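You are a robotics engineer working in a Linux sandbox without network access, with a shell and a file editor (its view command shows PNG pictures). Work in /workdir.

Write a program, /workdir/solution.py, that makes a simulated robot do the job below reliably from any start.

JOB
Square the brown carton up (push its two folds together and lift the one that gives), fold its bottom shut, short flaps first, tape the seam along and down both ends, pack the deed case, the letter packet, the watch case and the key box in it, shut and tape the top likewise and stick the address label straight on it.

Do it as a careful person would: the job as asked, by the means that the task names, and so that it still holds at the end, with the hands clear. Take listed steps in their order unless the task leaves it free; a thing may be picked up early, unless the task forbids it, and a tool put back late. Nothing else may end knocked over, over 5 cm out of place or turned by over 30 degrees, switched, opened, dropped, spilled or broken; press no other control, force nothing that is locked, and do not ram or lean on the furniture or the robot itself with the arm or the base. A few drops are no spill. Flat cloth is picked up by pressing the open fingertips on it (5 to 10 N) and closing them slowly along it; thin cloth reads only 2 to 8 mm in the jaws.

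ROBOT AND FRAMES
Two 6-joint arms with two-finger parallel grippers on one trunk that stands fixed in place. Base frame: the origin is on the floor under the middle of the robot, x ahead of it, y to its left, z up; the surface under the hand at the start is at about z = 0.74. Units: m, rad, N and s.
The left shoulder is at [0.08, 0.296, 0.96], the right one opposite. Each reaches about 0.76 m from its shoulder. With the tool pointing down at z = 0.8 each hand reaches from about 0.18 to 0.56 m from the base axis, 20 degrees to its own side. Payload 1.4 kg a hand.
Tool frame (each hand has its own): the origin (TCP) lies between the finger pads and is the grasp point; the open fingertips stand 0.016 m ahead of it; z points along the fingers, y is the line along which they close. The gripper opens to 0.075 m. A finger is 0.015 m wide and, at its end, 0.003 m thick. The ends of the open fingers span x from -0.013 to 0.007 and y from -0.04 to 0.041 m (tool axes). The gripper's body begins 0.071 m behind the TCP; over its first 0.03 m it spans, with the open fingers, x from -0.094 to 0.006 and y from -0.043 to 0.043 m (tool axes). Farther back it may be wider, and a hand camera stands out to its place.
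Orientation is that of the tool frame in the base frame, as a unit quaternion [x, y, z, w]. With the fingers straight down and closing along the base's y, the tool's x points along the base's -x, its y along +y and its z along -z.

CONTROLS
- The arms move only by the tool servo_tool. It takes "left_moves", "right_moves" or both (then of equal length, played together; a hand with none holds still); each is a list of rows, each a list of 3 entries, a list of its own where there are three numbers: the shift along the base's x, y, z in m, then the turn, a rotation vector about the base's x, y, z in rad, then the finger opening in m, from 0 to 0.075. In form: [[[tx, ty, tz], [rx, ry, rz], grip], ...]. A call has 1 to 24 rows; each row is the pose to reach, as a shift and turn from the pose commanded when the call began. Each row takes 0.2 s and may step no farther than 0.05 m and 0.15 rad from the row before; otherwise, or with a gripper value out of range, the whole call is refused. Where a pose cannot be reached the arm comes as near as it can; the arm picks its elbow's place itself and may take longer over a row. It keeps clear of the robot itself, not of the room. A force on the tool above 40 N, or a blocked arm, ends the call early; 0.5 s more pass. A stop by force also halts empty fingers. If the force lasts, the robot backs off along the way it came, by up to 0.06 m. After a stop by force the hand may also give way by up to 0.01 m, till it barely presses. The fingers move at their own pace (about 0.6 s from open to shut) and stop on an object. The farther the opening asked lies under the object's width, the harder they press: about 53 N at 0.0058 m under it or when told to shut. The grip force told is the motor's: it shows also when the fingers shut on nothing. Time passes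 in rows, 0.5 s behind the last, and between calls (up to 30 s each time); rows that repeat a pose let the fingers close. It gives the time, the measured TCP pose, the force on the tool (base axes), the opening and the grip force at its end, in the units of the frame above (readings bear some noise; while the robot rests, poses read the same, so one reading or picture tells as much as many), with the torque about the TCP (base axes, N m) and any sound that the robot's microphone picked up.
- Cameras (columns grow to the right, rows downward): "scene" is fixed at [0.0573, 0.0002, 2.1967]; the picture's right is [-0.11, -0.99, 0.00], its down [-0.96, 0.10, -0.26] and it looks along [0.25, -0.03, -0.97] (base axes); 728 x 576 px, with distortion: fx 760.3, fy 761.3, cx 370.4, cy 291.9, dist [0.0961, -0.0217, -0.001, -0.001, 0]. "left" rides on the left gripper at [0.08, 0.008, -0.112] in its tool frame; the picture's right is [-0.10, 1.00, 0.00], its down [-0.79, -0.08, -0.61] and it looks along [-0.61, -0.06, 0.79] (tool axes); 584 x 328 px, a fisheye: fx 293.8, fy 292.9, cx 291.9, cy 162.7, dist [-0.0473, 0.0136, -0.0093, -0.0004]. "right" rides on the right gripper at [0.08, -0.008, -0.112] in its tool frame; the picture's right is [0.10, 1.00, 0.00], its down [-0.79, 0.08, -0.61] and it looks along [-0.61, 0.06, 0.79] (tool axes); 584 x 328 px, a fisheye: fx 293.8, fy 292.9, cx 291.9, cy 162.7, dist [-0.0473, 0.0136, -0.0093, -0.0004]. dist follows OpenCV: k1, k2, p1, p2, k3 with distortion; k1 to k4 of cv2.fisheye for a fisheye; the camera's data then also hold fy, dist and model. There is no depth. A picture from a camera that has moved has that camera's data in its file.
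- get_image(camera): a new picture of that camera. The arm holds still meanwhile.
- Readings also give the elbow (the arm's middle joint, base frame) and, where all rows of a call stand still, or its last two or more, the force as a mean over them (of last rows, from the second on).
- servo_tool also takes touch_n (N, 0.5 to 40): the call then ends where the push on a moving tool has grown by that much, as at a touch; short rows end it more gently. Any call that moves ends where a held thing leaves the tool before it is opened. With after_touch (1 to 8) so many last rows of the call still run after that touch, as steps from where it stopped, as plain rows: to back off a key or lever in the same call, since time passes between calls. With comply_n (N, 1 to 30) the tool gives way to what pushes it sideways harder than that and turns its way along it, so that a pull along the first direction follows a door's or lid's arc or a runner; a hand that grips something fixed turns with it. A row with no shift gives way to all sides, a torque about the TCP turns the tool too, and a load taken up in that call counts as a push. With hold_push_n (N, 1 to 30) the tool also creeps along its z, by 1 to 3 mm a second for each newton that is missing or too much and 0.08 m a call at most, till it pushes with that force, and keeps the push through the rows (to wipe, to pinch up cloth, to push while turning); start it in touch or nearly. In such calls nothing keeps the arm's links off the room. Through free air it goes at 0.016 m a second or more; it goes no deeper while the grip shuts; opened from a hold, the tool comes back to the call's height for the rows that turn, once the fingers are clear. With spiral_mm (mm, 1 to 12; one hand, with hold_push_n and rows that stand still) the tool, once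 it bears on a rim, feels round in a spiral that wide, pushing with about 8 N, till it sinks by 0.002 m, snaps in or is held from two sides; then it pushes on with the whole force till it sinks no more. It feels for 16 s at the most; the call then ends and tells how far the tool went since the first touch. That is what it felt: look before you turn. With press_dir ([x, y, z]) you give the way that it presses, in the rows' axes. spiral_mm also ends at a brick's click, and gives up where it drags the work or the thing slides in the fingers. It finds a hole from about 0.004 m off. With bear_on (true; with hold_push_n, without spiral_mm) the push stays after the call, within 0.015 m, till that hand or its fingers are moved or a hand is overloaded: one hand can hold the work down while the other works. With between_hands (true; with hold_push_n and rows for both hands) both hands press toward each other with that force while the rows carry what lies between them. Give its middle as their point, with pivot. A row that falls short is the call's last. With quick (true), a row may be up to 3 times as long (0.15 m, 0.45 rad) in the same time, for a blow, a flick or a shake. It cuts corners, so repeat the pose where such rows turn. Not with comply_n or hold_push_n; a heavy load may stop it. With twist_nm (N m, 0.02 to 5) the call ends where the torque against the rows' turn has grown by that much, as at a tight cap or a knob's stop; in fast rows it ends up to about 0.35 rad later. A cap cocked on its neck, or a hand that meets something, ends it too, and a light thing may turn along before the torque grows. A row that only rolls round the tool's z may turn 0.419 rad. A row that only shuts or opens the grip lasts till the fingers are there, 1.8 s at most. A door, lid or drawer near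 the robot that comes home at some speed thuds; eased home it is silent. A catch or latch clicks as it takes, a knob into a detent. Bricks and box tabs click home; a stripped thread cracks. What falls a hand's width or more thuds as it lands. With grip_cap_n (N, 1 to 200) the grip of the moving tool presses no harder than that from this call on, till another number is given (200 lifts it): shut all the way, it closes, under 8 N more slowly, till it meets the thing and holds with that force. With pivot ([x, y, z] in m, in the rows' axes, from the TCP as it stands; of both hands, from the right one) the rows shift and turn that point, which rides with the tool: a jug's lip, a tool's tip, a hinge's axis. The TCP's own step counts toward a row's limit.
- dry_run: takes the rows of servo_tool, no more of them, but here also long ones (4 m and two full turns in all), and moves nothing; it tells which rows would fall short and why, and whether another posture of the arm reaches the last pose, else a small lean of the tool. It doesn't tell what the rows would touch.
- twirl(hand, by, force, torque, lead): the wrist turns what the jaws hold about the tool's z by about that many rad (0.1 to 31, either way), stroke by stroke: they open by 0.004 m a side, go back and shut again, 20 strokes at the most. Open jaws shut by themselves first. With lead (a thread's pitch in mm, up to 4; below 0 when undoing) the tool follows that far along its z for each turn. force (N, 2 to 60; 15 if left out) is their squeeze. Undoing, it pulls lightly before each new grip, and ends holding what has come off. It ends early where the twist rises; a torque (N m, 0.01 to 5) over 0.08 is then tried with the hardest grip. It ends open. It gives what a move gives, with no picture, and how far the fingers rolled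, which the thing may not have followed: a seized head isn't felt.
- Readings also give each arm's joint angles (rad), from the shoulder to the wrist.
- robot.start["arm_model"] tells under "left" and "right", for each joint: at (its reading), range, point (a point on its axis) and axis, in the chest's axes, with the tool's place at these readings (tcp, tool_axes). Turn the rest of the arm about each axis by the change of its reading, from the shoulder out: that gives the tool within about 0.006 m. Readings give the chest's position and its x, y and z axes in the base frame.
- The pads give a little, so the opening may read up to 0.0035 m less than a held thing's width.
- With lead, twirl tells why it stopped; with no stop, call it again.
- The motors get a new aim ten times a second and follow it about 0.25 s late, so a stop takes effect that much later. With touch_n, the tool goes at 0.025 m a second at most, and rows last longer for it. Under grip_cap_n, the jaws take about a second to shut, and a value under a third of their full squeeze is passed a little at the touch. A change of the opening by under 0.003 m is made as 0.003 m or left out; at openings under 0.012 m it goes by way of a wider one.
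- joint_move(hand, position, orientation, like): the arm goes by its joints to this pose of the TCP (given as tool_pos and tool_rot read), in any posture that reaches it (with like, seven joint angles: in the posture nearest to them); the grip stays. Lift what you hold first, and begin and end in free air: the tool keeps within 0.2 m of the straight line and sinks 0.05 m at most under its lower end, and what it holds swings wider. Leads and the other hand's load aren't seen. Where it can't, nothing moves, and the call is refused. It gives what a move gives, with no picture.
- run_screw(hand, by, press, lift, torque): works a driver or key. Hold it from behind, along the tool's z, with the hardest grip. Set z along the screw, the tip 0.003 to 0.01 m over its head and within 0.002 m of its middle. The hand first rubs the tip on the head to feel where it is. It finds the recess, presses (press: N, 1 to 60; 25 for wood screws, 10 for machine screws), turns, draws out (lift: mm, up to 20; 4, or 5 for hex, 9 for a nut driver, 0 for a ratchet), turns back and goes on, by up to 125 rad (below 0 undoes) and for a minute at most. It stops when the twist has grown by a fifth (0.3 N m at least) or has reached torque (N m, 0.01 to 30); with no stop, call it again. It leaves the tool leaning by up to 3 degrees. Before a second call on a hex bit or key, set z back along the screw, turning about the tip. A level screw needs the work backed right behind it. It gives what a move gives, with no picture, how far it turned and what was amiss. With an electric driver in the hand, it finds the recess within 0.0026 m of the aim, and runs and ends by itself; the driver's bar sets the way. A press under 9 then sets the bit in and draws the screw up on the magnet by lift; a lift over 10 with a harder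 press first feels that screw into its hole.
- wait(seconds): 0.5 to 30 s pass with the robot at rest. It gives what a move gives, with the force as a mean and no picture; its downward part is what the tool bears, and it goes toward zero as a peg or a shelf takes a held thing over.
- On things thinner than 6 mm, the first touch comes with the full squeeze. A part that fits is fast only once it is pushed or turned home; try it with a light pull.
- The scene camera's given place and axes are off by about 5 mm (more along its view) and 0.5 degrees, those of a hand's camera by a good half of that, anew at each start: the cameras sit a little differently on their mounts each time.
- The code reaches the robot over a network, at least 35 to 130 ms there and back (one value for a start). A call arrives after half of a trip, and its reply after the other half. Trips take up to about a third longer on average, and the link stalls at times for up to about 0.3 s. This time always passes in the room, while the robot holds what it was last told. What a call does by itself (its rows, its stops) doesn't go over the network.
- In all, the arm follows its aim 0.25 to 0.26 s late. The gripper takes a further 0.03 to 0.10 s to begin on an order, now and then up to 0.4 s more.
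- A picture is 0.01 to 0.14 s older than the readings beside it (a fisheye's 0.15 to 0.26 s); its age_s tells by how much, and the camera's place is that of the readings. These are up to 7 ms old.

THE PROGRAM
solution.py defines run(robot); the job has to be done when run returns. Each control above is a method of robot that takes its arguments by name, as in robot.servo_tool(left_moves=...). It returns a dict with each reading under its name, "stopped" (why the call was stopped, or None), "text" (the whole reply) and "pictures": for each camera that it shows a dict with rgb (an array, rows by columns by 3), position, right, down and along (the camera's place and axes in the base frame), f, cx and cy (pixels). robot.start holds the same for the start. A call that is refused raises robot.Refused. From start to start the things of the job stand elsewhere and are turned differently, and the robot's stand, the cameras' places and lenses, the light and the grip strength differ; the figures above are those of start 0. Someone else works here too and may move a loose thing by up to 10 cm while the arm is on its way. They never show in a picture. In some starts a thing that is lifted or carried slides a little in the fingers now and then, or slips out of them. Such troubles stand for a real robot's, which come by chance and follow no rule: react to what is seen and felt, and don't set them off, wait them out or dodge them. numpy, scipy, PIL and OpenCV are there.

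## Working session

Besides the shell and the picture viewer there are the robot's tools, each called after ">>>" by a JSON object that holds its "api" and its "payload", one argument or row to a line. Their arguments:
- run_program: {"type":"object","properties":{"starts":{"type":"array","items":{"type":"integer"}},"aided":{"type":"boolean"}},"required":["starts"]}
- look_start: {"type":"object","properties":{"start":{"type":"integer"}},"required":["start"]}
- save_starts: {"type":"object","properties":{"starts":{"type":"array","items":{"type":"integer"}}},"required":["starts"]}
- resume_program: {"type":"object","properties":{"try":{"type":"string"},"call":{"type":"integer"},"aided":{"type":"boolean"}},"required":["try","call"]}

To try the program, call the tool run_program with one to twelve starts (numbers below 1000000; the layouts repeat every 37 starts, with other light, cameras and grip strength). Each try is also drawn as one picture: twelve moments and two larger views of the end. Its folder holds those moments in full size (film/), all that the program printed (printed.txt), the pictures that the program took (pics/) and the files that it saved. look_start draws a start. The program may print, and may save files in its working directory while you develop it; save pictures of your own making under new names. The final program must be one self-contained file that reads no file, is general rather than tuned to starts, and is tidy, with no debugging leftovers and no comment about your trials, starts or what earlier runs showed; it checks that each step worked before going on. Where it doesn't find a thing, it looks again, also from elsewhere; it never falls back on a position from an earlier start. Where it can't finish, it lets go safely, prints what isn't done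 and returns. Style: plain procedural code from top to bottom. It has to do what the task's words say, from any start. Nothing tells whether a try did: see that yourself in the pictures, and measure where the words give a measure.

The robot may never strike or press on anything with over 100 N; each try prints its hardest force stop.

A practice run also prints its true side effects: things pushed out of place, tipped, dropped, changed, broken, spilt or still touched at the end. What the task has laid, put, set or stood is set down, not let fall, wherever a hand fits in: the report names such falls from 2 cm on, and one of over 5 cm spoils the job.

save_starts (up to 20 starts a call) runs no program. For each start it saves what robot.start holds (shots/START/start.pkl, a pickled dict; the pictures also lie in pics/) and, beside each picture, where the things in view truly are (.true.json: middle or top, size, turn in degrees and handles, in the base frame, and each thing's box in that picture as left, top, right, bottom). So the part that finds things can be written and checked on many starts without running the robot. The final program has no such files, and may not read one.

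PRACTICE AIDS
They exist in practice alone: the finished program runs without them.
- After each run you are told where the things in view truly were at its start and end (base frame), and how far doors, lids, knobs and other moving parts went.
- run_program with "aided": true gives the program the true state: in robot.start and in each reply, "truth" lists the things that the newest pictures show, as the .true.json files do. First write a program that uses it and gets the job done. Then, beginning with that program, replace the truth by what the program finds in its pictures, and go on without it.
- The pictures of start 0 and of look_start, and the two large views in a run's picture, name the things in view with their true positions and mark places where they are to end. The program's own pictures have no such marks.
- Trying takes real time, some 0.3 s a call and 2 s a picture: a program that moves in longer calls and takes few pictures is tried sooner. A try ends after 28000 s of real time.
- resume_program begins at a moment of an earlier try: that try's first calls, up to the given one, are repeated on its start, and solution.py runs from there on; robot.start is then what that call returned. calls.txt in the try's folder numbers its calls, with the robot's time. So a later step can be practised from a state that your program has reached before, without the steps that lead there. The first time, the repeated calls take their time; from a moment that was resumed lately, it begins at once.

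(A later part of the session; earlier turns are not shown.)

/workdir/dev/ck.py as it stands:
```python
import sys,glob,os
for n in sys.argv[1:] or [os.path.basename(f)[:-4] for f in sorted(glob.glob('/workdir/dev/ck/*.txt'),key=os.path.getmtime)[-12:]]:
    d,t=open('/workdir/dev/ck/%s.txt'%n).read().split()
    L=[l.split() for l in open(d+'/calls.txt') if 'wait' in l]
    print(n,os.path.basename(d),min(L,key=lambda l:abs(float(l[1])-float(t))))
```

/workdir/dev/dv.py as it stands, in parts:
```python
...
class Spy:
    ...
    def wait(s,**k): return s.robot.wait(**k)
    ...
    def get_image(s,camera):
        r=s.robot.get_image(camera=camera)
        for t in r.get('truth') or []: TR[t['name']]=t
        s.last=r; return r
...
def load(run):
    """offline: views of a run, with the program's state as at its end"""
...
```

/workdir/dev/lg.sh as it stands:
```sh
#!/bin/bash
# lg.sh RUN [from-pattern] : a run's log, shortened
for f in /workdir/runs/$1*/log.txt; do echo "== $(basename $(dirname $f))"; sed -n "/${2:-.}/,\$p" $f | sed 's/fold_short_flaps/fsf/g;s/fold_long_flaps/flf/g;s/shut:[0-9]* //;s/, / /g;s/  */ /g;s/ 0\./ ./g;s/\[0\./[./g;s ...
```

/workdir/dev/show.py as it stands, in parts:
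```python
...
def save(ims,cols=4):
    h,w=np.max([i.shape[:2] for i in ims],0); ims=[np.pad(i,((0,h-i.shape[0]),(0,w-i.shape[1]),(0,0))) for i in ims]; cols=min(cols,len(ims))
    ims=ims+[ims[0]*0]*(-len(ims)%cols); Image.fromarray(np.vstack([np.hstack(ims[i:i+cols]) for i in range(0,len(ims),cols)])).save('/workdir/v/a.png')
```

>>> {"api": "run_program", "payload": {
  "starts": [73,62,76,91],
  "aided": true
}}

```text
start 73: the program ran to its end; ended at 200 s after 119 calls; force stops 0; side effects: none; picture: runs/105_start73/film.png
truly, at the start (base frame, m): brown carton middle [0.434, 0.166, 0.742], turned -100.0 degrees; deed case middle [0.474, -0.37, 0.758], turned -39.0 degrees; brown carton inside top [0.39, 0.174, 0.823], turned -100.0 degrees; letter packet middle [0.293, 0.429, 0.752], turned -104.0 degrees; watch case middle [0.303, 0.592, 0.756], turned 78.0 degrees; key box middle [0.4, 0.414, 0.753], turned -67.0 degrees; address label middle [0.579, 0.429, 0.815], turned -61.0 degrees; red tape gun middle [0.508, -0.207, 0.769], turned -5.0 degrees; brown carton right wall middle [0.398, -0.031, 0.745], turned to 2.0 degrees (shut 90.0, open 0.0); brown carton right bottom flap middle [0.312, -0.015, 0.745], turned to -0.0 degrees (shut 90.0, open 0.0); brown carton right top flap middle [0.484, -0.046, 0.745], turned to -0.0 degrees (shut 90.0, open 0.0); brown carton back wall middle [0.405, 0.009, 0.751], turned to 178.0 degrees (shut 90.0, open 0.0); brown carton back bottom flap middle [0.315, 0.025, 0.751], turned to 0.0 degrees (shut 90.0, open 0.0); brown carton back top flap middle [0.495, -0.008, 0.751], turned to 0.0 degrees (shut 90.0, open 0.0)
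truly, at the end (base frame, m): brown carton middle [0.317, -0.016, 0.871], turned -57.0 degrees; deed case middle [0.474, -0.37, 0.758], turned -39.0 degrees; brown carton inside top [0.386, 0.028, 0.916], turned -57.0 degrees; letter packet middle [0.293, 0.429, 0.752], turned -104.0 degrees; watch case middle [0.303, 0.592, 0.756], turned 78.0 degrees; key box middle [0.4, 0.414, 0.753], turned -67.0 degrees; address label middle [0.579, 0.429, 0.815], turned -61.0 degrees; red tape gun middle [0.299, -0.479, 0.769], turned 41.0 degrees
truly, parts that move: brown carton right wall turns from 90 (shut) to 0 (open) degrees: 2 at the start, 2 to 92.3 on the way, 46.6 at the end; brown carton right bottom flap turns from 90 (shut) to 0 (open) degrees: -0 at the start, -0.6 to -0 on the way, -0.6 at the end; brown carton right top flap turns from 90 (shut) to 0 (open) degrees: -0 at the start, -0 to 0.1 on the way, 0.1 at the end; brown carton back wall turns from 90 (shut) to 0 (open) degrees: 178 at the start, 87.7 to 178 on the way, 133.4 at the end; brown carton back bottom flap turns from 90 (shut) to 0 (open) degrees: 0 at the start, -2.9 to 3.3 on the way, 0.7 at the end; brown carton back top flap turns from 90 (shut) to 0 (open) degrees: 0 at the start, 0 to 0.1 on the way, 0.1 at the end; brown carton left bottom flap turns from 90 (shut) to 0 (open) degrees: 0 at the start, 0 to 0.2 on the way, 0.2 at the end; brown carton front bottom flap turns from 90 (shut) to 0 (open) degrees: 0 at the start, 0 to 0.3 on the way, 0.3 at the end
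  !! t174 open_carton a place is out of the left arm's reach open_carton:1117 stand_up:1072 command_for:203
  !! t186 open_carton the carton is not to be made out open_carton:1115 slide_flat:1106 find_lying_carton:710
  !! t193 open_carton the carton is not to be made out open_carton:1115 slide_flat:1106 find_lying_carton:710
  !! t200 open_carton the carton is not to be made out open_carton:1115 slide_flat:1106 find_lying_carton:710
FAILED t200 Trouble('the carton is not to be made out') body:5 steps:242 square_up:1359 open_carton:1115 slide_flat:1106 find_lying_carton:710

start 62: the program ran to its end; ended at 525 s after 286 calls; force stops 0; side effects: cp carton back top is still touched; picture: runs/105_start62/film.png
truly, at the start (base frame, m): brown carton middle [0.491, 0.038, 0.742], turned -88.0 degrees; deed case middle [0.61, -0.494, 0.758], turned 108.0 degrees; brown carton inside top [0.446, 0.036, 0.823], turned -88.0 degrees; letter packet middle [0.445, 0.342, 0.752], turned 67.0 degrees; watch case middle [0.652, 0.45, 0.756], turned 148.0 degrees; key box middle [0.713, -0.055, 0.753], turned -74.0 degrees; address label middle [0.656, 0.273, 0.815], turned -100.0 degrees; brown carton right bottom flap middle [0.41, -0.165, 0.745], turned to -0.0 degrees (shut 90.0, open 0.0); brown carton back bottom flap middle [0.405, -0.125, 0.751], turned to 0.0 degrees (shut 90.0, open 0.0); red tape gun middle [0.606, -0.308, 0.769], turned 5.0 degrees
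truly, at the end (base frame, m): brown carton middle [0.351, -0.008, 0.75], turned 90.0 degrees; deed case middle [0.61, -0.494, 0.758], turned 108.0 degrees; brown carton inside top [0.354, -0.008, 0.843], turned 90.0 degrees; letter packet middle [0.445, 0.342, 0.752], turned 67.0 degrees; watch case middle [0.652, 0.45, 0.756], turned 148.0 degrees; key box middle [0.697, -0.075, 0.753], turned -72.0 degrees; address label middle [0.656, 0.273, 0.815], turned -100.0 degrees; brown carton left wall middle [0.314, -0.127, 0.823], turned to 87.8 degrees (shut 90.0, open 0.0); brown carton left bottom flap middle [0.356, -0.086, 0.843], turned to 90.0 degrees (shut 90.0, open 0.0); brown carton right bottom flap middle [0.35, 0.076, 0.843], turned to 97.6 degrees (shut 90.0, open 0.0); brown carton right wall middle [0.314, 0.117, 0.823], turned to 87.8 degrees (shut 90.0, open 0.0); brown carton left top flap middle [0.236, -0.128, 0.784], turned to -0.9 degrees (shut 90.0, open 0.0); brown carton back bottom flap middle [0.34, -0.002, 0.882], turned to 90.3 degrees (shut 90.0, open 0.0); brown carton front bottom flap middle [0.377, -0.008, 0.809], turned to 90.2 degrees (shut 90.0, open 0.0); brown carton back wall middle [0.277, -0.002, 0.896], turned to 92.2 degrees (shut 90.0, open 0.0); brown carton right top flap middle [0.236, 0.117, 0.783], turned to 0.1 degrees (shut 90.0, open 0.0)
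truly, parts that move: brown carton right bottom flap turns from 90 (shut) to 0 (open) degrees: -0 at the start, -0 to 172 on the way, 97.6 at the end; brown carton back bottom flap turns from 90 (shut) to 0 (open) degrees: 0 at the start, -2.8 to 90.3 on the way, 90.3 at the end; brown carton left bottom flap turns from 90 (shut) to 0 (open) degrees: 0 at the start, -0.6 to 97.5 on the way, 90 at the end; brown carton left wall turns from 90 (shut) to 0 (open) degrees: 2 at the start, 2 to 94.1 on the way, 87.8 at the end; brown carton front bottom flap turns from 90 (shut) to 0 (open) degrees: 0 at the start, -0.5 to 90.3 on the way, 90.2 at the end; brown carton left top flap turns from 90 (shut) to 0 (open) degrees: 0 at the start, -0.9 to 0 on the way, -0.9 at the end; brown carton front top flap turns from 90 (shut) to 0 (open) degrees: 0 at the start, -0.5 to 1.2 on the way, 0 at the end; brown carton back wall turns from 90 (shut) to 0 (open) degrees: 178 at the start, 85.9 to 178 on the way, 92.2 at the end
FAILED t524 RuntimeError('plate or ik') body:5 steps:242 turn_over:1209 tip_once:1198 carry_carton:1146 travel:381 play:36

start 76: the program ran to its end; ended at 405 s after 213 calls; force stops 0; side effects: none; picture: runs/105_start76/film.png
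truly, at the start (base frame, m): deed case middle [0.571, -0.465, 0.758], turned -89.0 degrees; brown carton inside top [0.425, 0.057, 0.823], turned -104.0 degrees; letter packet middle [0.454, 0.282, 0.752], turned -26.0 degrees; watch case middle [0.384, 0.458, 0.756], turned -155.0 degrees; key box middle [0.695, 0.185, 0.753], turned -110.0 degrees; address label middle [0.596, 0.388, 0.815], turned -121.0 degrees; brown carton back bottom flap middle [0.339, -0.086, 0.751], turned to 0.0 degrees (shut 90.0, open 0.0); brown carton back wall middle [0.428, -0.109, 0.751], turned to 178.0 degrees (shut 90.0, open 0.0); brown carton front bottom flap middle [0.379, 0.069, 0.742], turned to 0.0 degrees (shut 90.0, open 0.0); brown carton back top flap middle [0.516, -0.132, 0.751], turned to 0.0 degrees (shut 90.0, open 0.0); brown carton left bottom flap middle [0.393, 0.107, 0.748], turned to 0.0 degrees (shut 90.0, open 0.0); brown carton left wall middle [0.478, 0.085, 0.748], turned to 2.0 degrees (shut 90.0, open 0.0); brown carton front top flap middle [0.556, 0.023, 0.742], turned to 0.0 degrees (shut 90.0, open 0.0); brown carton left top flap middle [0.563, 0.063, 0.748], turned to 0.0 degrees (shut 90.0, open 0.0); red tape gun middle [0.573, -0.261, 0.769], turned 11.0 degrees; label feeder middle [0.618, 0.374, 0.777], turned -121.0 degrees
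truly, at the end (base frame, m): brown carton middle [0.348, 0.255, 0.871], turned -91.0 degrees; deed case middle [0.571, -0.465, 0.758], turned -89.0 degrees; brown carton inside top [0.43, 0.254, 0.916], turned -91.0 degrees; letter packet middle [0.469, 0.398, 0.752], turned -3.0 degrees; watch case middle [0.384, 0.458, 0.756], turned -155.0 degrees; key box middle [0.314, 0.354, 0.753], turned -118.0 degrees; address label middle [0.596, 0.388, 0.815], turned -121.0 degrees; brown carton right wall middle [0.428, 0.129, 0.871], turned to 87.6 degrees (shut 90.0, open 0.0); brown carton right bottom flap middle [0.43, 0.169, 0.912], turned to 98.9 degrees (shut 90.0, open 0.0); brown carton right top flap middle [0.428, 0.129, 0.784], turned to 0.2 degrees (shut 90.0, open 0.0); brown carton back bottom flap middle [0.48, 0.246, 0.947], turned to 51.8 degrees (shut 90.0, open 0.0); brown carton front bottom flap middle [0.38, 0.254, 0.947], turned to 52.7 degrees (shut 90.0, open 0.0); brown carton back wall middle [0.511, 0.246, 0.871], turned to 92.4 degrees (shut 90.0, open 0.0); brown carton left bottom flap middle [0.429, 0.332, 0.919], turned to 88.8 degrees (shut 90.0, open 0.0); brown carton front top flap middle [0.349, 0.255, 0.78], turned to 0.7 degrees (shut 90.0, open 0.0); brown carton back top flap middle [0.511, 0.246, 0.78], turned to 1.2 degrees (shut 90.0, open 0.0)
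truly, parts that move: brown carton back bottom flap turns from 90 (shut) to 0 (open) degrees: 0 at the start, -2.8 to 90.3 on the way, 51.8 at the end; brown carton back wall turns from 90 (shut) to 0 (open) degrees: 178 at the start, 87.7 to 178 on the way, 92.4 at the end; brown carton front bottom flap turns from 90 (shut) to 0 (open) degrees: 0 at the start, -0.5 to 90.3 on the way, 52.7 at the end; brown carton back top flap turns from 90 (shut) to 0 (open) degrees: 0 at the start, 0 to 1.4 on the way, 1.2 at the end; brown carton left bottom flap turns from 90 (shut) to 0 (open) degrees: 0 at the start, 0 to 96.3 on the way, 88.8 at the end; brown carton left wall turns from 90 (shut) to 0 (open) degrees: 2 at the start, 2 to 92.3 on the way, 87.6 at the end; brown carton front top flap turns from 90 (shut) to 0 (open) degrees: 0 at the start, -0.1 to 1.8 on the way, 0.7 at the end; brown carton left top flap turns from 90 (shut) to 0 (open) degrees: 0 at the start, -1 to 0.9 on the way, 0.9 at the end
  !! t378 tape_once the tape does not lie as it should tape_once:1559
  !! t380 tape_once there is no free way for the arm tape_once:1545 hold_seam:1533 travel:376
  !! t389 tape_once there is no free way for the arm tape_once:1545 hold_seam:1533 travel:376
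  !! t400 tape_once there is no free way for the arm tape_once:1545 hold_seam:1533 travel:376
FAILED t400 Trouble('there is no free way for the arm') body:5 steps:242 tape_seam:1565 tape_once:1545 hold_seam:1533 travel:376

start 91: the program ran to its end; ended at 22 s after 21 calls; force stops 0; side effects: none; picture: runs/105_start91/film.png
truly, at the start (base frame, m): brown carton middle [0.345, 0.022, 0.742], turned -93.0 degrees; deed case middle [0.442, -0.556, 0.758], turned -26.0 degrees; brown carton inside top [0.301, 0.025, 0.823], turned -93.0 degrees; letter packet middle [0.287, 0.225, 0.752], turned -148.0 degrees; watch case middle [0.488, 0.397, 0.756], turned -105.0 degrees; key box middle [0.276, 0.371, 0.753], turned 29.0 degrees; address label middle [0.475, 0.203, 0.815], turned -64.0 degrees; brown carton back bottom flap middle [0.246, -0.132, 0.751], turned to 0.0 degrees (shut 90.0, open 0.0); brown carton front bottom flap middle [0.254, 0.027, 0.742], turned to 0.0 degrees (shut 90.0, open 0.0); brown carton back wall middle [0.337, -0.137, 0.751], turned to 178.0 degrees (shut 90.0, open 0.0); brown carton left bottom flap middle [0.26, 0.067, 0.748], turned to 0.0 degrees (shut 90.0, open 0.0); brown carton left wall middle [0.347, 0.063, 0.748], turned to 2.0 degrees (shut 90.0, open 0.0); brown carton right bottom flap middle [0.247, -0.173, 0.745], turned to -0.0 degrees (shut 90.0, open 0.0); brown carton right wall middle [0.335, -0.177, 0.745], turned to 2.0 degrees (shut 90.0, open 0.0); brown carton back top flap middle [0.428, -0.142, 0.751], turned to 0.0 degrees (shut 90.0, open 0.0); brown carton front top flap middle [0.436, 0.018, 0.742], turned to 0.0 degrees (shut 90.0, open 0.0)
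truly, at the end (base frame, m): brown carton middle [0.345, 0.022, 0.742], turned -93.0 degrees; deed case middle [0.442, -0.556, 0.758], turned -26.0 degrees; brown carton inside top [0.301, 0.025, 0.823], turned -93.0 degrees; letter packet middle [0.287, 0.225, 0.752], turned -148.0 degrees; watch case middle [0.488, 0.397, 0.756], turned -105.0 degrees; key box middle [0.276, 0.371, 0.753], turned 29.0 degrees; address label middle [0.475, 0.203, 0.815], turned -64.0 degrees; red tape gun middle [0.442, -0.381, 0.769], turned -9.0 degrees
truly, parts that move: brown carton back bottom flap turns from 90 (shut) to 0 (open) degrees: 0 at the start, 0 to 0 on the way, 0 at the end; brown carton front bottom flap turns from 90 (shut) to 0 (open) degrees: 0 at the start, 0 to 0 on the way, 0 at the end; brown carton back wall turns from 90 (shut) to 0 (open) degrees: 178 at the start, 178 to 178 on the way, 178 at the end; brown carton left bottom flap turns from 90 (shut) to 0 (open) degrees: 0 at the start, 0 to 0 on the way, 0 at the end; brown carton left wall turns from 90 (shut) to 0 (open) degrees: 2 at the start, 2 to 2 on the way, 2 at the end; brown carton right bottom flap turns from 90 (shut) to 0 (open) degrees: -0 at the start, -0 to -0 on the way, -0 at the end; brown carton right wall turns from 90 (shut) to 0 (open) degrees: 2 at the start, 2 to 2 on the way, 2 at the end; brown carton back top flap turns from 90 (shut) to 0 (open) degrees: 0 at the start, 0 to 0 on the way, 0 at the end
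  !! t4 survey the carton is not to be found survey:1008 find_lying_carton:704
  !! t10 survey the carton is not to be found survey:1008 find_lying_carton:704
  !! t16 survey the carton is not to be found survey:1008 find_lying_carton:704
  !! t22 survey the carton is not to be found survey:1008 find_lying_carton:704
FAILED t22 Trouble('the carton is not to be found') body:5 steps:242 look_round:1964 survey:1008 find_lying_carton:704
```

```bash
cd /workdir; dev/lg.sh 105 . 170 | grep -v '^ find\|^ carton\|^ lying\|^ mount\|^ felt'
```

```text
== 105_start62
# look_round t0
# make_room t82
 draw key box [ .724 -.055 -1.288] (array([-.035 -.049 . ]) (0.85 1.3))
 draw key box [ .721 -.059 -1.279] (array([-.035 -.049 . ]) (0.85 1.3))
 draw key box [ .717 -.065 -1.273] (array([-.035 -.049 . ]) (0.85 1.3))
 aside key box [ .724 -.055 -1.291] False
 draw key box [ .714 -.069 -1.262] (array([-.035 -.048 . ]) (0.85 1.3))
 draw key box [ .712 -.072 -1.261] (array([-.036 -.048 . ]) (0.85 1.3))
 draw key box [ .709 -.076 -1.243] (array([-.028 -.01 . ]) (0.85 1.3))
 aside key box [ .714 -.069 -1.264] False
# square_up t166
# bottom t242
 flap right 6.1 N
 flap left 5.7 N
 flap left 6.0 N
 flap left 6.0 N
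# tape1 t311
 grip (array([ .164 -.035 -. ]) np.float64(0.9346494213750851) 1469)
 wall lag -13.9 [-.8 -5.7 -4.4] [-.4 .7 17.6]
 NOTE t366 heard: snap
 share right tape 1.00
 share scene tape 1.00
 grip (array([ .152 -.037 -. ]) np.float64(0.9386378961564397) 1483)
 wall lag -12.4 [-.5 -6.4 -4.8] [-.7 .5 17.4]
 NOTE t482 heard: snap
 share right tape 1.00
 share scene tape 1.00
# turn_over t503
 share right tape .99
 WARN {('l' 'plate'): (-.017 5 6) ('r' 'plate'): (-.017 6 7)} :5 turn_over:1209 tip_once:1198 carry_carton:1146 travel:381
FAILED t524 RuntimeError('plate or ik') body:5 steps:242 turn_over:1209 tip_once:1198 carry_carton:1146 travel:381 play:36
end C [.351 -.008 .75] yaw 90.0 tilt 27 | I [.354 -.008 .843] | babo 90 | frbo 90 | lebo 90 | lewa 88 | ribo 98 | riwa 88
== 105_start73
# look_round t0
# make_room t86
# square_up t112
 !! t174 open_carton a place is out of the left arm's reach open_carton:1117 stand_up:1072 command_for:203
 !! t186 open_carton the carton is not to be made out open_carton:1115 slide_flat:1106 find_lying_carton:710
 !! t193 open_carton the carton is not to be made out open_carton:1115 slide_flat:1106 find_lying_carton:710
 !! t200 open_carton the carton is not to be made out open_carton:1115 slide_flat:1106 find_lying_carton:710
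FAILED t200 Trouble('the carton is not to be made out') body:5 steps:242 square_up:1359 open_carton:1115 slide_flat:1106 find_lying_carton:710
end C [.317 -.016 .871] yaw -57.0 tilt 90 | I [.386 .028 .916]
== 105_start76
# look_round t0
# make_room t86
 draw key box [.697 .181 1.211] (array([-.098 .018 -.558]) (0.7 0))
 take key box l [.606 .19 .685] [ . .2 -.015 . -.25 ] room .016 
 aside key box [.697 .181 1.209] [.34 .325 .685]
# square_up t156
# bottom t232
 flap right 6.0 N
 flap left 5.7 N
 flap left 6.0 N
 flap left 6.0 N
# tape1 t302
 grip (array([ .158 -.033 -. ]) np.float64(0.9549861495844876) 1444)
 wall lag -13.8 [-.8 -6.3 -4.6] [.3 .7 17.0]
 NOTE t350 heard: snap
 share right tape 1.00
 share scene tape .01
 !! t378 tape_once the tape does not lie as it should tape_once:1559
 !! t380 tape_once there is no free way for the arm tape_once:1545 hold_seam:1533 travel:376
 !! t389 tape_once there is no free way for the arm tape_once:1545 hold_seam:1533 travel:376
 !! t400 tape_once there is no free way for the arm tape_once:1545 hold_seam:1533 travel:376
FAILED t400 Trouble('there is no free way for the arm') body:5 steps:242 tape_seam:1565 tape_once:1545 hold_seam:1533 travel:376
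end C [.348 .255 .871] yaw -91.0 tilt 90 | I [.43 .254 .916] | babo 52 | bato 1 | frbo 53 | lebo 89 | ribo 99 | riwa 88
== 105_start91
# look_round t0
 !! t4 survey the carton is not to be found survey:1008 find_lying_carton:704
 !! t10 survey the carton is not to be found survey:1008 find_lying_carton:704
 !! t16 survey the carton is not to be found survey:1008 find_lying_carton:704
 !! t22 survey the carton is not to be found survey:1008 find_lying_carton:704
FAILED t22 Trouble('the carton is not to be found') body:5 steps:242 look_round:1964 survey:1008 find_lying_carton:704
end C [.345 .022 .742] yaw -93.0 tilt 0 | I [.301 .025 .823]
```

```bash
cd /workdir; dev/lg.sh 105_start62 'turn_over t' 200; dev/lg.sh 105_start76 'tape1 t' 200; cat dev/sheet.py | head -30; ls runs/105_start76/film runs/105_start62/film; grep -n ' 3[345][0-9]\.' runs/105_start76/calls.txt
```

```text
== 105_start62
# turn_over t503
 carton t503 90 [.436 .008 3.182] .98 [ .569 .822 7.332 200. ] true ([.427 .005 .916] 93.0) lb 90 rb 99 fb 90 bb 90
 carton t503 90 [.436 .008 3.182] .98 [ .569 .822 7.331 200. ] true ([.427 .005 .916] 93.0) lb 90 rb 99 fb 90 bb 90
 carton t509 90 [.436 .008 3.183] .99 [ .565 .827 7.256 200. ] true ([.427 .005 .916] 93.0) lb 90 rb 99 fb 90 bb 90
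 carton t520 90 [ .327 -.005 .002] .84 [ .707 1.41 11.228 200. ] true ([.354 -.008 .843] 90.0) lb 90 rb 98 fb 90 bb 90
 share right tape .99
 carton t523 90 [ .327 -.004 .002] .86 [ .708 1.412 11.25 200. ] true ([.354 -.008 .843] 90.0) lb 90 rb 98 fb 90 bb 90
 WARN {('l' 'plate'): (-.017 5 6) ('r' 'plate'): (-.017 6 7)} :5 turn_over:1209 tip_once:1198 carry_carton:1146 travel:381
FAILED t524 RuntimeError('plate or ik') body:5 steps:242 turn_over:1209 tip_once:1198 carry_carton:1146 travel:381 play:36
end C [.351 -.008 .75] yaw 90.0 tilt 27 | I [.354 -.008 .843] | babo 90 | frbo 90 | lebo 90 | lewa 88 | ribo 98 | riwa 88
== 105_start76
# tape1 t302
 carton t303 90 [ .411 -.001 -.038] .99 [ .465 .678 6.418 200. ] true ([.407 .001 .916] -92.0) lb 90 rb 99 fb 90 bb 90 lt -1
 find gun scene None err False
 find gun scene [ .404 -.481 1.034] .73 err None
 find gun right [ .396 -.486 1.043] .63 err (array([-4. 1.]) 2)
 grip (array([ .158 -.033 -. ]) np.float64(0.9549861495844876) 1444)
 wall lag -13.8 [-.8 -6.3 -4.6] [.3 .7 17.0]
 NOTE t350 heard: snap
 carton t369 90 [ .435 .246 -.039] .83 [ .55 .521 7.695 200. ] true ([.43 .254 .916] -91.0) lb 89 fb 53 bb 52
 share right tape 1.00
 share scene tape .01
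 !! t378 tape_once the tape does not lie as it should tape_once:1559
 carton t379 90 [ .434 .248 -.022] .78 [ .503 1.302 7.951 200. ] true ([.43 .254 .916] -91.0) lb 89 rb 99 fb 53 bb 52 bt 1
 !! t380 tape_once there is no free way for the arm tape_once:1545 hold_seam:1533 travel:376
 carton t388 90 [ .434 .247 -.021] .77 [ .536 1.031 8.268 200. ] true ([.43 .254 .916] -91.0) lb 89 rb 99 fb 53 bb 52 bt 1
 !! t389 tape_once there is no free way for the arm tape_once:1545 hold_seam:1533 travel:376
 carton t399 90 [ .434 .248 -.021] .77 [ .502 1.326 7.892 200. ] true ([.43 .254 .916] -91.0) lb 89 rb 99 fb 53 bb 52 bt 1
 !! t400 tape_once there is no free way for the arm tape_once:1545 hold_seam:1533 travel:376
FAILED t400 Trouble('there is no free way for the arm') body:5 steps:242 tape_seam:1565 tape_once:1545 hold_seam:1533 travel:376
end C [.348 .255 .871] yaw -91.0 tilt 90 | I [.43 .254 .916] | babo 52 | bato 1 | frbo 53 | lebo 89 | ribo 99 | riwa 88
import sys,glob,os
from PIL import Image, ImageDraw
# usage: sheet.py run pattern cols scale [crop l,t,r,b] [indices]
def last(): return sorted(glob.glob('/workdir/runs/*'),key=os.path.getmtime)[-1]
a=sys.argv[1:]
run=last() if a[0]=='last' else glob.glob('/workdir/runs/%s*'%a[0])[0]
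fs=[]
for pat in a[1].split(','): fs+=glob.glob(run+'/'+(pat if '/' in pat else 'pics/*'+pat)+'*.png')
fs=sorted(set(fs),key=lambda f:(int(os.path.basename(f).split('_')[0]) if os.path.basename(f)[0].isdigit() else 0,f))
fs=[f for f in fs if not os.path.basename(f).startswith('000_')]
cols=int(a[2]);sc=float(a[3])
crop=tuple(map(int,a[4].split(','))) if len(a)>4 and a[4]!='-' else None
if len(a)>5: fs=eval('fs[%s]'%a[5]) if ':' in a[5] else [fs[int(i)] for i in a[5].split(',')]
ims=[]
for f in fs:
    im=Image.open(f).convert('RGB')
    if crop and (im.size[0]>600 or 'scene' not in a[1]): im=im.crop(crop)
    im=im.resize((int(im.size[0]*sc),int(im.size[1]*sc)),Image.LANCZOS)
    ImageDraw.Draw(im).text((3,3),os.path.basename(f)[:-4],fill=(255,255,0)); ims.append(im)
w=max(i.size[0] for i in ims);h=max(i.size[1] for i in ims)
W=Image.new('RGB',(w*min(cols,len(ims)),h*-(-len(ims)//cols)))
for i,im in enumerate(ims): W.paste(im,((i%cols)*w,(i//cols)*h))
W.save('/workdir/v/a.png'); print(run,len(ims),W.size)
runs/105_start62/film:
00_0s.png
01_72s.png
02_124s.png
03_181s.png
04_278s.png
05_336s.png
06_387s.png
07_425s.png
08_488s.png
09_504s.png
10_520s.png
11_525s.png

runs/105_start76/film:
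00_0s.png
01_37s.png
02_63s.png
03_98s.png
04_134s.png
05_174s.png
06_198s.png
07_250s.png
08_309s.png
09_378s.png
10_388s.png
11_405s.png
183:183 330.1 s servo_tool
184:184 334.3 s servo_tool
185:185 338.3 s servo_tool
186:186 342.5 s servo_tool
187:187 344.3 s servo_tool
188:188 349.5 s servo_tool
189:189 353.2 s servo_tool
190:190 356.1 s servo_tool
191:191 359.4 s servo_tool
```

```bash
cd /workdir; python - <<'E'
import glob
from PIL import Image
import numpy as np
a=sorted(glob.glob('runs/105_start91/pics/*scene.png'))[-1:]+sorted(glob.glob('runs/105_start62/pics/*scene.png'))[-3:]+sorted(glob.glob('runs/105_start76/pics/*scene.png'))[-5:-3]
print(a)
ims=[np.array(Image.open(f).convert('RGB'))[100:460,60:660] for f in a]
Image.fromarray(np.vstack([np.hstack(ims[:3]),np.hstack(ims[3:])])).save('v/a.png')
E
```

```text
['runs/105_start91/pics/024_scene.png', 'runs/105_start62/pics/311_scene.png', 'runs/105_start62/pics/315_scene.png', 'runs/105_start62/pics/317_scene.png', 'runs/105_start76/pics/230_scene.png', 'runs/105_start76/pics/232_scene.png']
```

View /workdir/v/a.png

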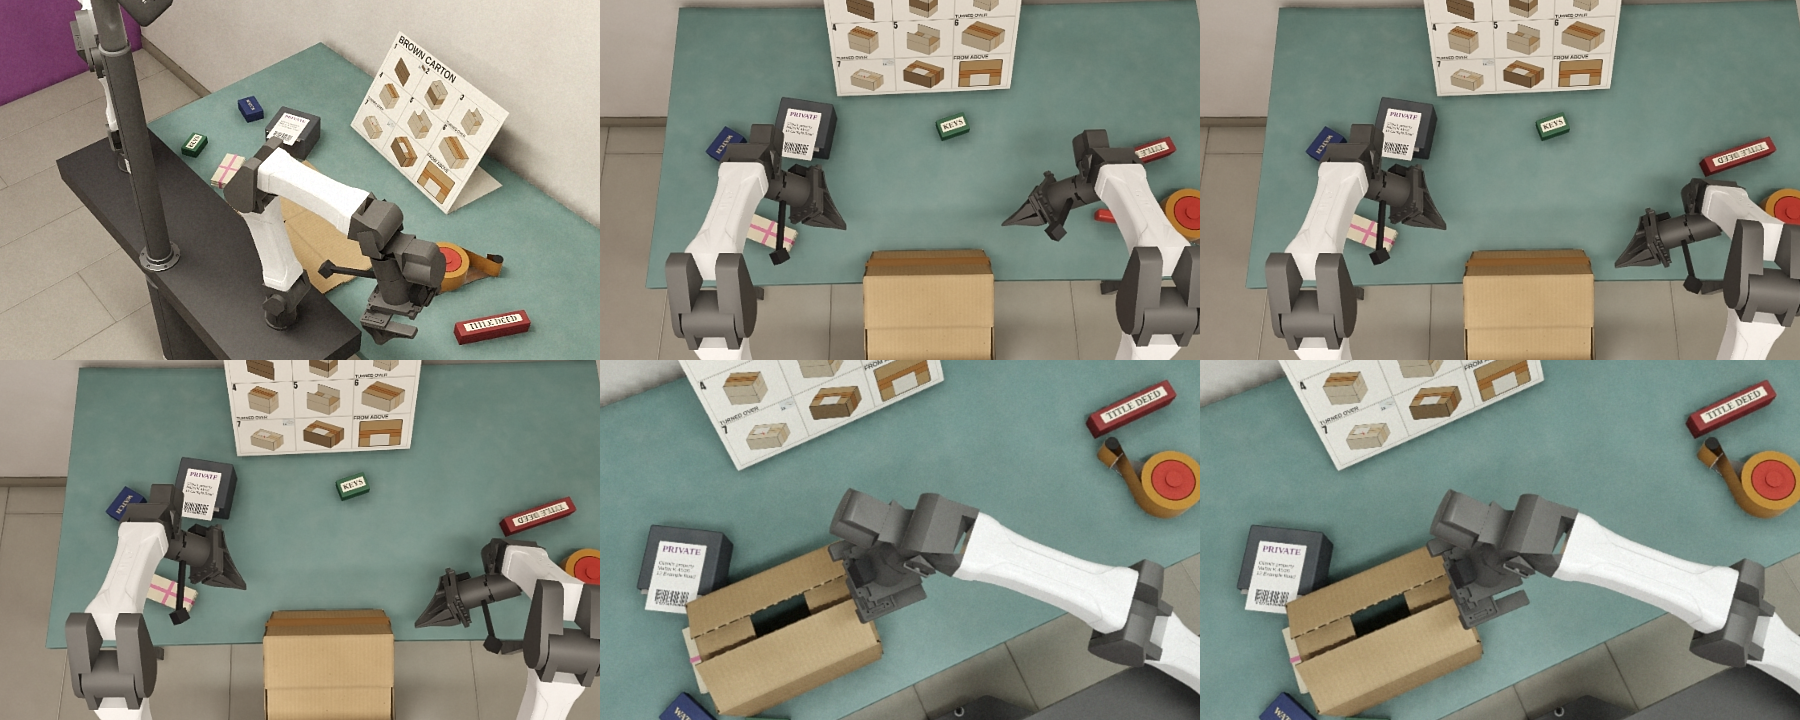

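```bash
cd /workdir; python - <<'E'
import glob,json,numpy as np,re
np.set_printoptions(precision=2,suppress=True)
out={}
for f in glob.glob('shots/*/pics/000_scene.json')+glob.glob('runs/*/pics/000_scene.json'):
    s=int(re.findall(r'(\d+)/pics',f)[0]); j=json.load(open(f)); out[s]=(np.array(j['position']),j['f'])
print('; '.join('%d %s %.0f'%(s,*out[s]) for s in sorted(out)).replace('  ',' ').replace('0.','.'))
E
```

```text
0 [.06 .  2.2 ] 760; 1 [.25 .22 1.85] 624; 2 [.12 .15 2.21] 760; 3 [.23 .18 1.88] 673; 4 [.27 .01 1.97] 509; 5 [.18 .08 1.89] 580; 6 [.21 .23 1.83] 706; 7 [.22 .14 1.9 ] 682; 8 [.38 .82 1.67] 571; 9 [.28 .07 1.86] 681; 10 [.18 .04 1.85] 643; 11 [-.01 .22 2.25] 760; 12 [.21 .03 1.98] 531; 13 [.16 .12 1.89] 663; 14 [ .04 -.46 2.15] 760; 15 [.38 .2 1.85] 563; 16 [.  .15 2.21] 742; 17 [ .01 -.01 1.89] 568; 18 [ .28 -.14 1.95] 618; 19 [.04 .42 2.2 ] 700; 20 [.14 .32 1.85] 673; 21 [.26 .32 1.85] 604; 22 [-.05 .19 2.18] 760; 23 [ .27 -.02 1.95] 496; 24 [-.03 1.03 1.56] 760; 25 [.23 .53 1.76] 662; 26 [ .13 -.18 1.92] 593; 27 [ .33 -.12 1.86] 553; 28 [ .09 -.1  1.88] 617; 29 [ .12 -.27 1.93] 585; 30 [.15 .1 1.92] 547; 31 [.21 .25 1.86] 653; 32 [.17 .26 1.88] 553; 33 [.07 .23 2.17] 760; 34 [.14 .14 1.83] 678; 35 [.22 .  1.9 ] 656; 36 [.2 .22 1.91] 660; 39 [ .21 -.74 1.57] 578; 40 [-.  .22 2.18] 760; 52 [.31 .07 1.94] 688; 54 [.17 .09 1.92] 534; 62 [.18 .03 1.92] 526; 63 [ .12 -.78 1.63] 622; 66 [ .01 -.22 2.3 ] 718; 73 [.14 .22 1.9 ] 688; 76 [.21 .15 1.87] 663; 91 [-.49 -1.06 2.15] 760
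```

>>> {"api": "save_starts", "payload": {
  "starts": [100,101,102,103,104,105,106,107,108,109,110,111,112,113,114,115,116,117,118,119]
}}

```text
shots/100: start.pkl, pics/000_scene.true.json, pics/000_right.true.json, pics/000_left.true.json
shots/101: start.pkl, pics/000_scene.true.json, pics/000_right.true.json, pics/000_left.true.json
shots/102: start.pkl, pics/000_scene.true.json, pics/000_right.true.json, pics/000_left.true.json
shots/103: start.pkl, pics/000_scene.true.json, pics/000_right.true.json, pics/000_left.true.json
shots/104: start.pkl, pics/000_scene.true.json, pics/000_right.true.json, pics/000_left.true.json
shots/105: start.pkl, pics/000_scene.true.json, pics/000_right.true.json, pics/000_left.true.json
shots/106: start.pkl, pics/000_scene.true.json, pics/000_right.true.json, pics/000_left.true.json
shots/107: start.pkl, pics/000_scene.true.json, pics/000_right.true.json, pics/000_left.true.json
shots/108: start.pkl, pics/000_scene.true.json, pics/000_right.true.json, pics/000_left.true.json
shots/109: start.pkl, pics/000_scene.true.json, pics/000_right.true.json, pics/000_left.true.json
shots/110: start.pkl, pics/000_scene.true.json, pics/000_right.true.json, pics/000_left.true.json
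shots/111: start.pkl, pics/000_scene.true.json, pics/000_right.true.json, pics/000_left.true.json
shots/112: start.pkl, pics/000_scene.true.json, pics/000_right.true.json, pics/000_left.true.json
shots/113: start.pkl, pics/000_scene.true.json, pics/000_right.true.json, pics/000_left.true.json
shots/114: start.pkl, pics/000_scene.true.json, pics/000_right.true.json, pics/000_left.true.json
shots/115: start.pkl, pics/000_scene.true.json, pics/000_right.true.json, pics/000_left.true.json
shots/116: start.pkl, pics/000_scene.true.json, pics/000_right.true.json, pics/000_left.true.json
shots/117: start.pkl, pics/000_scene.true.json, pics/000_right.true.json, pics/000_left.true.json
shots/118: start.pkl, pics/000_scene.true.json, pics/000_right.true.json, pics/000_left.true.json
shots/119: start.pkl, pics/000_scene.true.json, pics/000_right.true.json, pics/000_left.true.json
```

```bash
cd /workdir; python - <<'E'
import glob,json,numpy as np,re
from PIL import Image, ImageDraw
np.set_printoptions(precision=2,suppress=True)
out={}
for s in range(100,120):
    j=json.load(open('shots/%d/pics/000_scene.json'%s)); out[s]=(np.array(j['position']),j['f'])
print('; '.join('%d %s %.0f'%(s,*out[s]) for s in sorted(out)).replace('  ',' ').replace('0.','.'))
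odd=sorted(out,key=lambda s:-np.linalg.norm(out[s][0][:2]-[.25,0]))[:4]
fs=['shots/%d/pics/000_scene.png'%s for s in odd+[8,24]]
ims=[np.array(Image.open(f).convert('RGB').resize((546,432))) for f in fs]; print(odd)
Image.fromarray(np.vstack([np.hstack(ims[:3]),np.hstack(ims[3:])])).save('v/a.png')
E
```

```text
100 [.1 .2 1.87] 701; 101 [.2 .15 1.9 ] 616; 102 [ .  -.09 2.22] 760; 103 [ .17 -.31 1.92] 540; 104 [.03 .3 2.21] 760; 105 [-.07 .15 2.16] 760; 106 [.13 .27 1.87] 572; 107 [.23 .21 1.84] 545; 108 [.24 .24 1.87] 682; 109 [ .08 -.13 1.87] 598; 110 [.1 .25 1.88] 707; 111 [.04 .12 1.81] 710; 112 [.07 .31 2.15] 760; 113 [.23 .08 1.92] 706; 114 [.24 .22 1.87] 621; 115 [ .26 -.12 1.95] 604; 116 [-.07 -.33 2.15] 760; 117 [ .28 -.05 1.89] 623; 118 [.27 .31 1.87] 574; 119 [.29 .49 1.86] 593
[119, 116, 104, 112]
```

View /workdir/v/a.png

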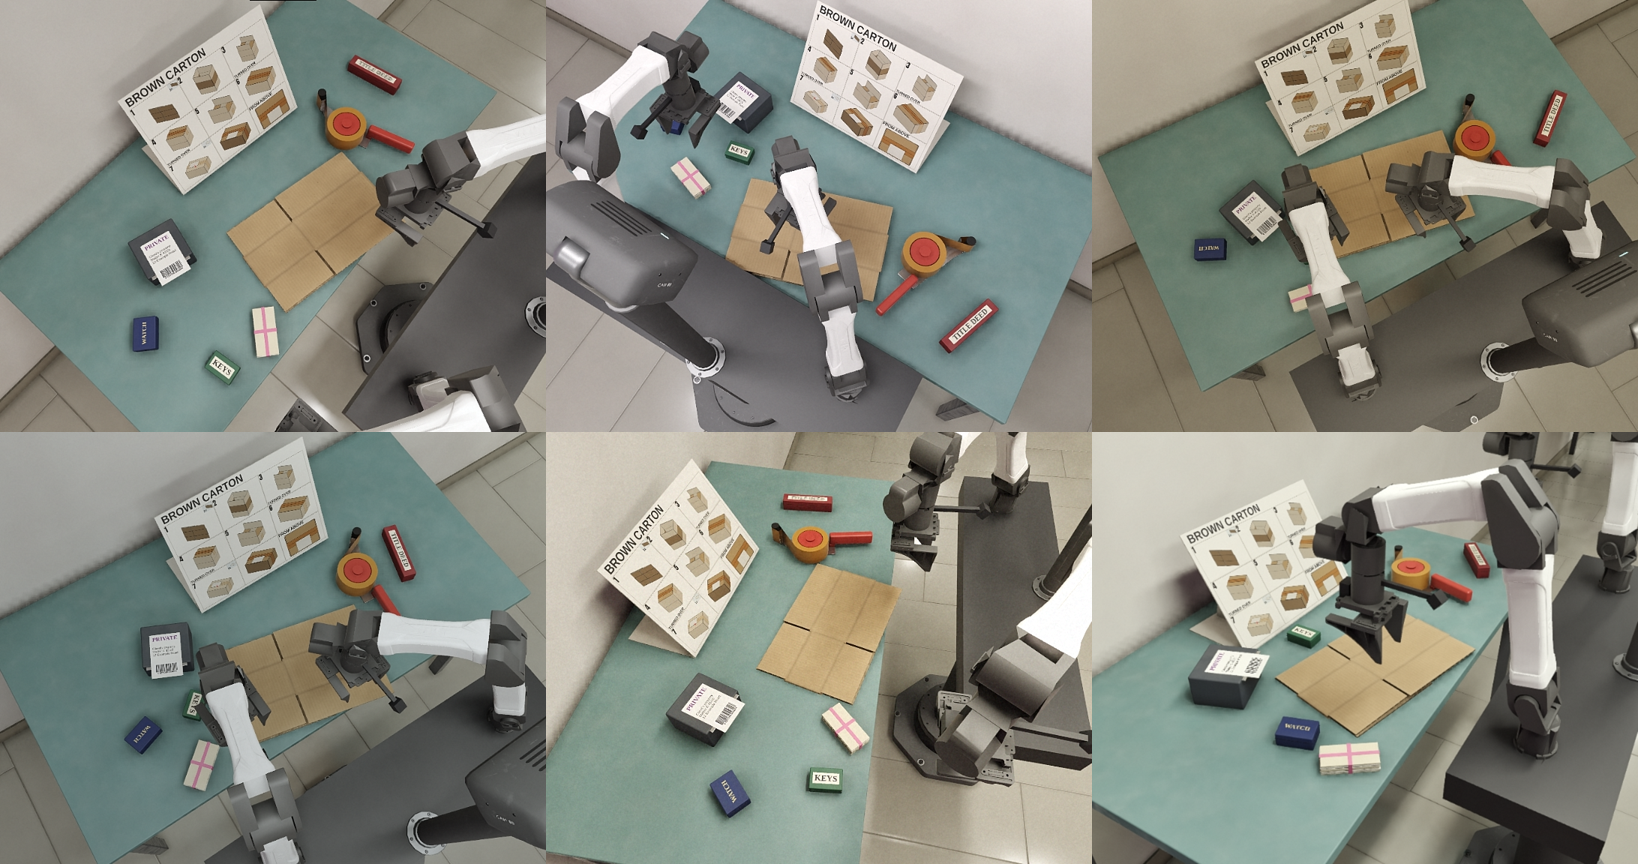

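```bash
cd /workdir; grep -n ' 3[456][0-9]\.' runs/105_start62/calls.txt | tr '\n' ';'; echo; grep -n ' 3[6][0-9]\.' runs/105_start76/calls.txt | tr '\n' ';'; python dev/ck.py 105_76_bottom; cat > solution.py <<'E'
import sys; sys.path.insert(0,'/workdir/dev')
from dv import *
def run(robot):
    for c in ('scene','left','right'):
        r=robot.get_image(camera=c)
        print(c,[(t['name'][6:],t.get('centre'),t.get('now')) for t in r['truth'] if 'tape' in t['name'] or 'bottom' in t['name'] or t['name']=='brown carton'])
    r=robot.wait(seconds=.5); print(r['left_force'],r['right_force'],r['left_tool_pos'],r['right_tool_pos'])
E
```

```text
195:195 340.1 s servo_tool;196:196 344.3 s servo_tool;197:197 348.3 s servo_tool;198:198 352.4 s servo_tool;199:199 354.2 s servo_tool;200:200 359.3 s servo_tool;201:201 362.9 s servo_tool;202:202 365.8 s servo_tool;
192:192 362.5 s servo_tool;193:193 364.1 s servo_tool;194:194 365.6 s servo_tool;195:195 366.4 s servo_tool;196:196 367.5 s servo_tool;197:197 368.9 s servo_tool;198:198 369.1 s get_image;105_76_bottom 105_start76 ['166', '301.8', 's', 'wait']
```

>>> {"api": "resume_program", "payload": {
  "try": "105_start76",
  "call": 188,
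  "aided": true
}}

```text
start 76: the program ran to its end; ended at 351 s after 4 calls; force stops 0; side effects: cp gun is still touched; picture: runs/107_start76/film.png
truly, at the start (base frame, m): deed case middle [0.571, -0.465, 0.758], turned -89.0 degrees; brown carton inside top [0.425, 0.057, 0.823], turned -104.0 degrees; letter packet middle [0.454, 0.282, 0.752], turned -26.0 degrees; watch case middle [0.384, 0.458, 0.756], turned -155.0 degrees; key box middle [0.695, 0.185, 0.753], turned -110.0 degrees; address label middle [0.596, 0.388, 0.815], turned -121.0 degrees; brown carton back bottom flap middle [0.339, -0.086, 0.751], turned to 0.0 degrees (shut 90.0, open 0.0); brown carton back wall middle [0.428, -0.109, 0.751], turned to 178.0 degrees (shut 90.0, open 0.0); brown carton front bottom flap middle [0.379, 0.069, 0.742], turned to 0.0 degrees (shut 90.0, open 0.0); brown carton back top flap middle [0.516, -0.132, 0.751], turned to 0.0 degrees (shut 90.0, open 0.0); brown carton left bottom flap middle [0.393, 0.107, 0.748], turned to 0.0 degrees (shut 90.0, open 0.0); brown carton left wall middle [0.478, 0.085, 0.748], turned to 2.0 degrees (shut 90.0, open 0.0); brown carton front top flap middle [0.556, 0.023, 0.742], turned to 0.0 degrees (shut 90.0, open 0.0); brown carton left top flap middle [0.563, 0.063, 0.748], turned to 0.0 degrees (shut 90.0, open 0.0); red tape gun middle [0.573, -0.261, 0.769], turned 11.0 degrees; label feeder middle [0.618, 0.374, 0.777], turned -121.0 degrees
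truly, at the end (base frame, m): brown carton middle [0.332, 0.195, 0.871], turned -92.0 degrees; deed case middle [0.571, -0.465, 0.758], turned -89.0 degrees; brown carton inside top [0.414, 0.193, 0.916], turned -92.0 degrees; letter packet middle [0.457, 0.336, 0.752], turned -4.0 degrees; watch case middle [0.384, 0.458, 0.756], turned -155.0 degrees; key box middle [0.325, 0.333, 0.753], turned -139.0 degrees; address label middle [0.596, 0.388, 0.815], turned -121.0 degrees; red tape gun middle [0.406, 0.002, 1.057], turned -101.0 degrees; brown carton right bottom flap middle [0.413, 0.108, 0.912], turned to 98.9 degrees (shut 90.0, open 0.0); brown carton right wall middle [0.41, 0.068, 0.871], turned to 87.7 degrees (shut 90.0, open 0.0); brown carton back bottom flap middle [0.463, 0.185, 0.946], turned to 53.3 degrees (shut 90.0, open 0.0); brown carton front bottom flap middle [0.365, 0.194, 0.947], turned to 52.7 degrees (shut 90.0, open 0.0); brown carton back wall middle [0.496, 0.184, 0.871], turned to 92.3 degrees (shut 90.0, open 0.0); brown carton left bottom flap middle [0.415, 0.271, 0.919], turned to 88.8 degrees (shut 90.0, open 0.0); brown carton left wall middle [0.418, 0.312, 0.871], turned to 87.7 degrees (shut 90.0, open 0.0); brown carton front top flap middle [0.333, 0.195, 0.78], turned to 0.7 degrees (shut 90.0, open 0.0)
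truly, parts that move: brown carton back bottom flap turns from 90 (shut) to 0 (open) degrees: 0 at the start, -2.8 to 90.3 on the way, 53.3 at the end; brown carton back wall turns from 90 (shut) to 0 (open) degrees: 178 at the start, 87.7 to 178 on the way, 92.3 at the end; brown carton front bottom flap turns from 90 (shut) to 0 (open) degrees: 0 at the start, -0.5 to 90.3 on the way, 52.7 at the end; brown carton back top flap turns from 90 (shut) to 0 (open) degrees: 0 at the start, 0 to 2.1 on the way, 1.2 at the end; brown carton left bottom flap turns from 90 (shut) to 0 (open) degrees: 0 at the start, 0 to 96.3 on the way, 88.8 at the end; brown carton left wall turns from 90 (shut) to 0 (open) degrees: 2 at the start, 2 to 92.3 on the way, 87.7 at the end; brown carton front top flap turns from 90 (shut) to 0 (open) degrees: 0 at the start, -0.1 to 3 on the way, 0.7 at the end; brown carton left top flap turns from 90 (shut) to 0 (open) degrees: 0 at the start, -1 to 0.9 on the way, 0.9 at the end
scene [('carton', [0.332, 0.195, 0.871], None), ('pe gun', [0.406, 0.002, 1.057], None), ('carton right bottom flap', [0.413, 0.108, 0.912], 98.9), ('carton back bottom flap', [0.463, 0.185, 0.946], 53.3), ('carton front bottom flap', [0.365, 0.194, 0.947], 52.7), ('carton left bottom flap', [0.415, 0.271, 0.919], 88.8)]
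left [('carton', [0.332, 0.195, 0.871], None), ('pe gun', [0.406, 0.002, 1.057], None), ('carton right bottom flap', [0.413, 0.108, 0.912], 98.9), ('carton back bottom flap', [0.463, 0.185, 0.946], 53.3), ('carton front bottom flap', [0.365, 0.194, 0.947], 52.7), ('carton left bottom flap', [0.415, 0.271, 0.919], 88.8)]
right [('carton', [0.332, 0.195, 0.871], None), ('pe gun', [0.406, 0.002, 1.057], None), ('carton right bottom flap', [0.413, 0.108, 0.912], 98.9), ('carton back bottom flap', [0.463, 0.185, 0.946], 53.3), ('carton front bottom flap', [0.365, 0.194, 0.947], 52.7), ('carton left bottom flap', [0.415, 0.271, 0.919], 88.8)]
[0.4, -0.4, -0.2] [-0.5, 0.4, -3.7] [0.1463, 0.5061, 1.0124] [0.4083, 0.0284, 1.0878]
```

```bash
cd /workdir; python dev/sheet.py last scene,left,right 3 1
```

```text
/workdir/runs/107_start76 3 (2184, 576)
```

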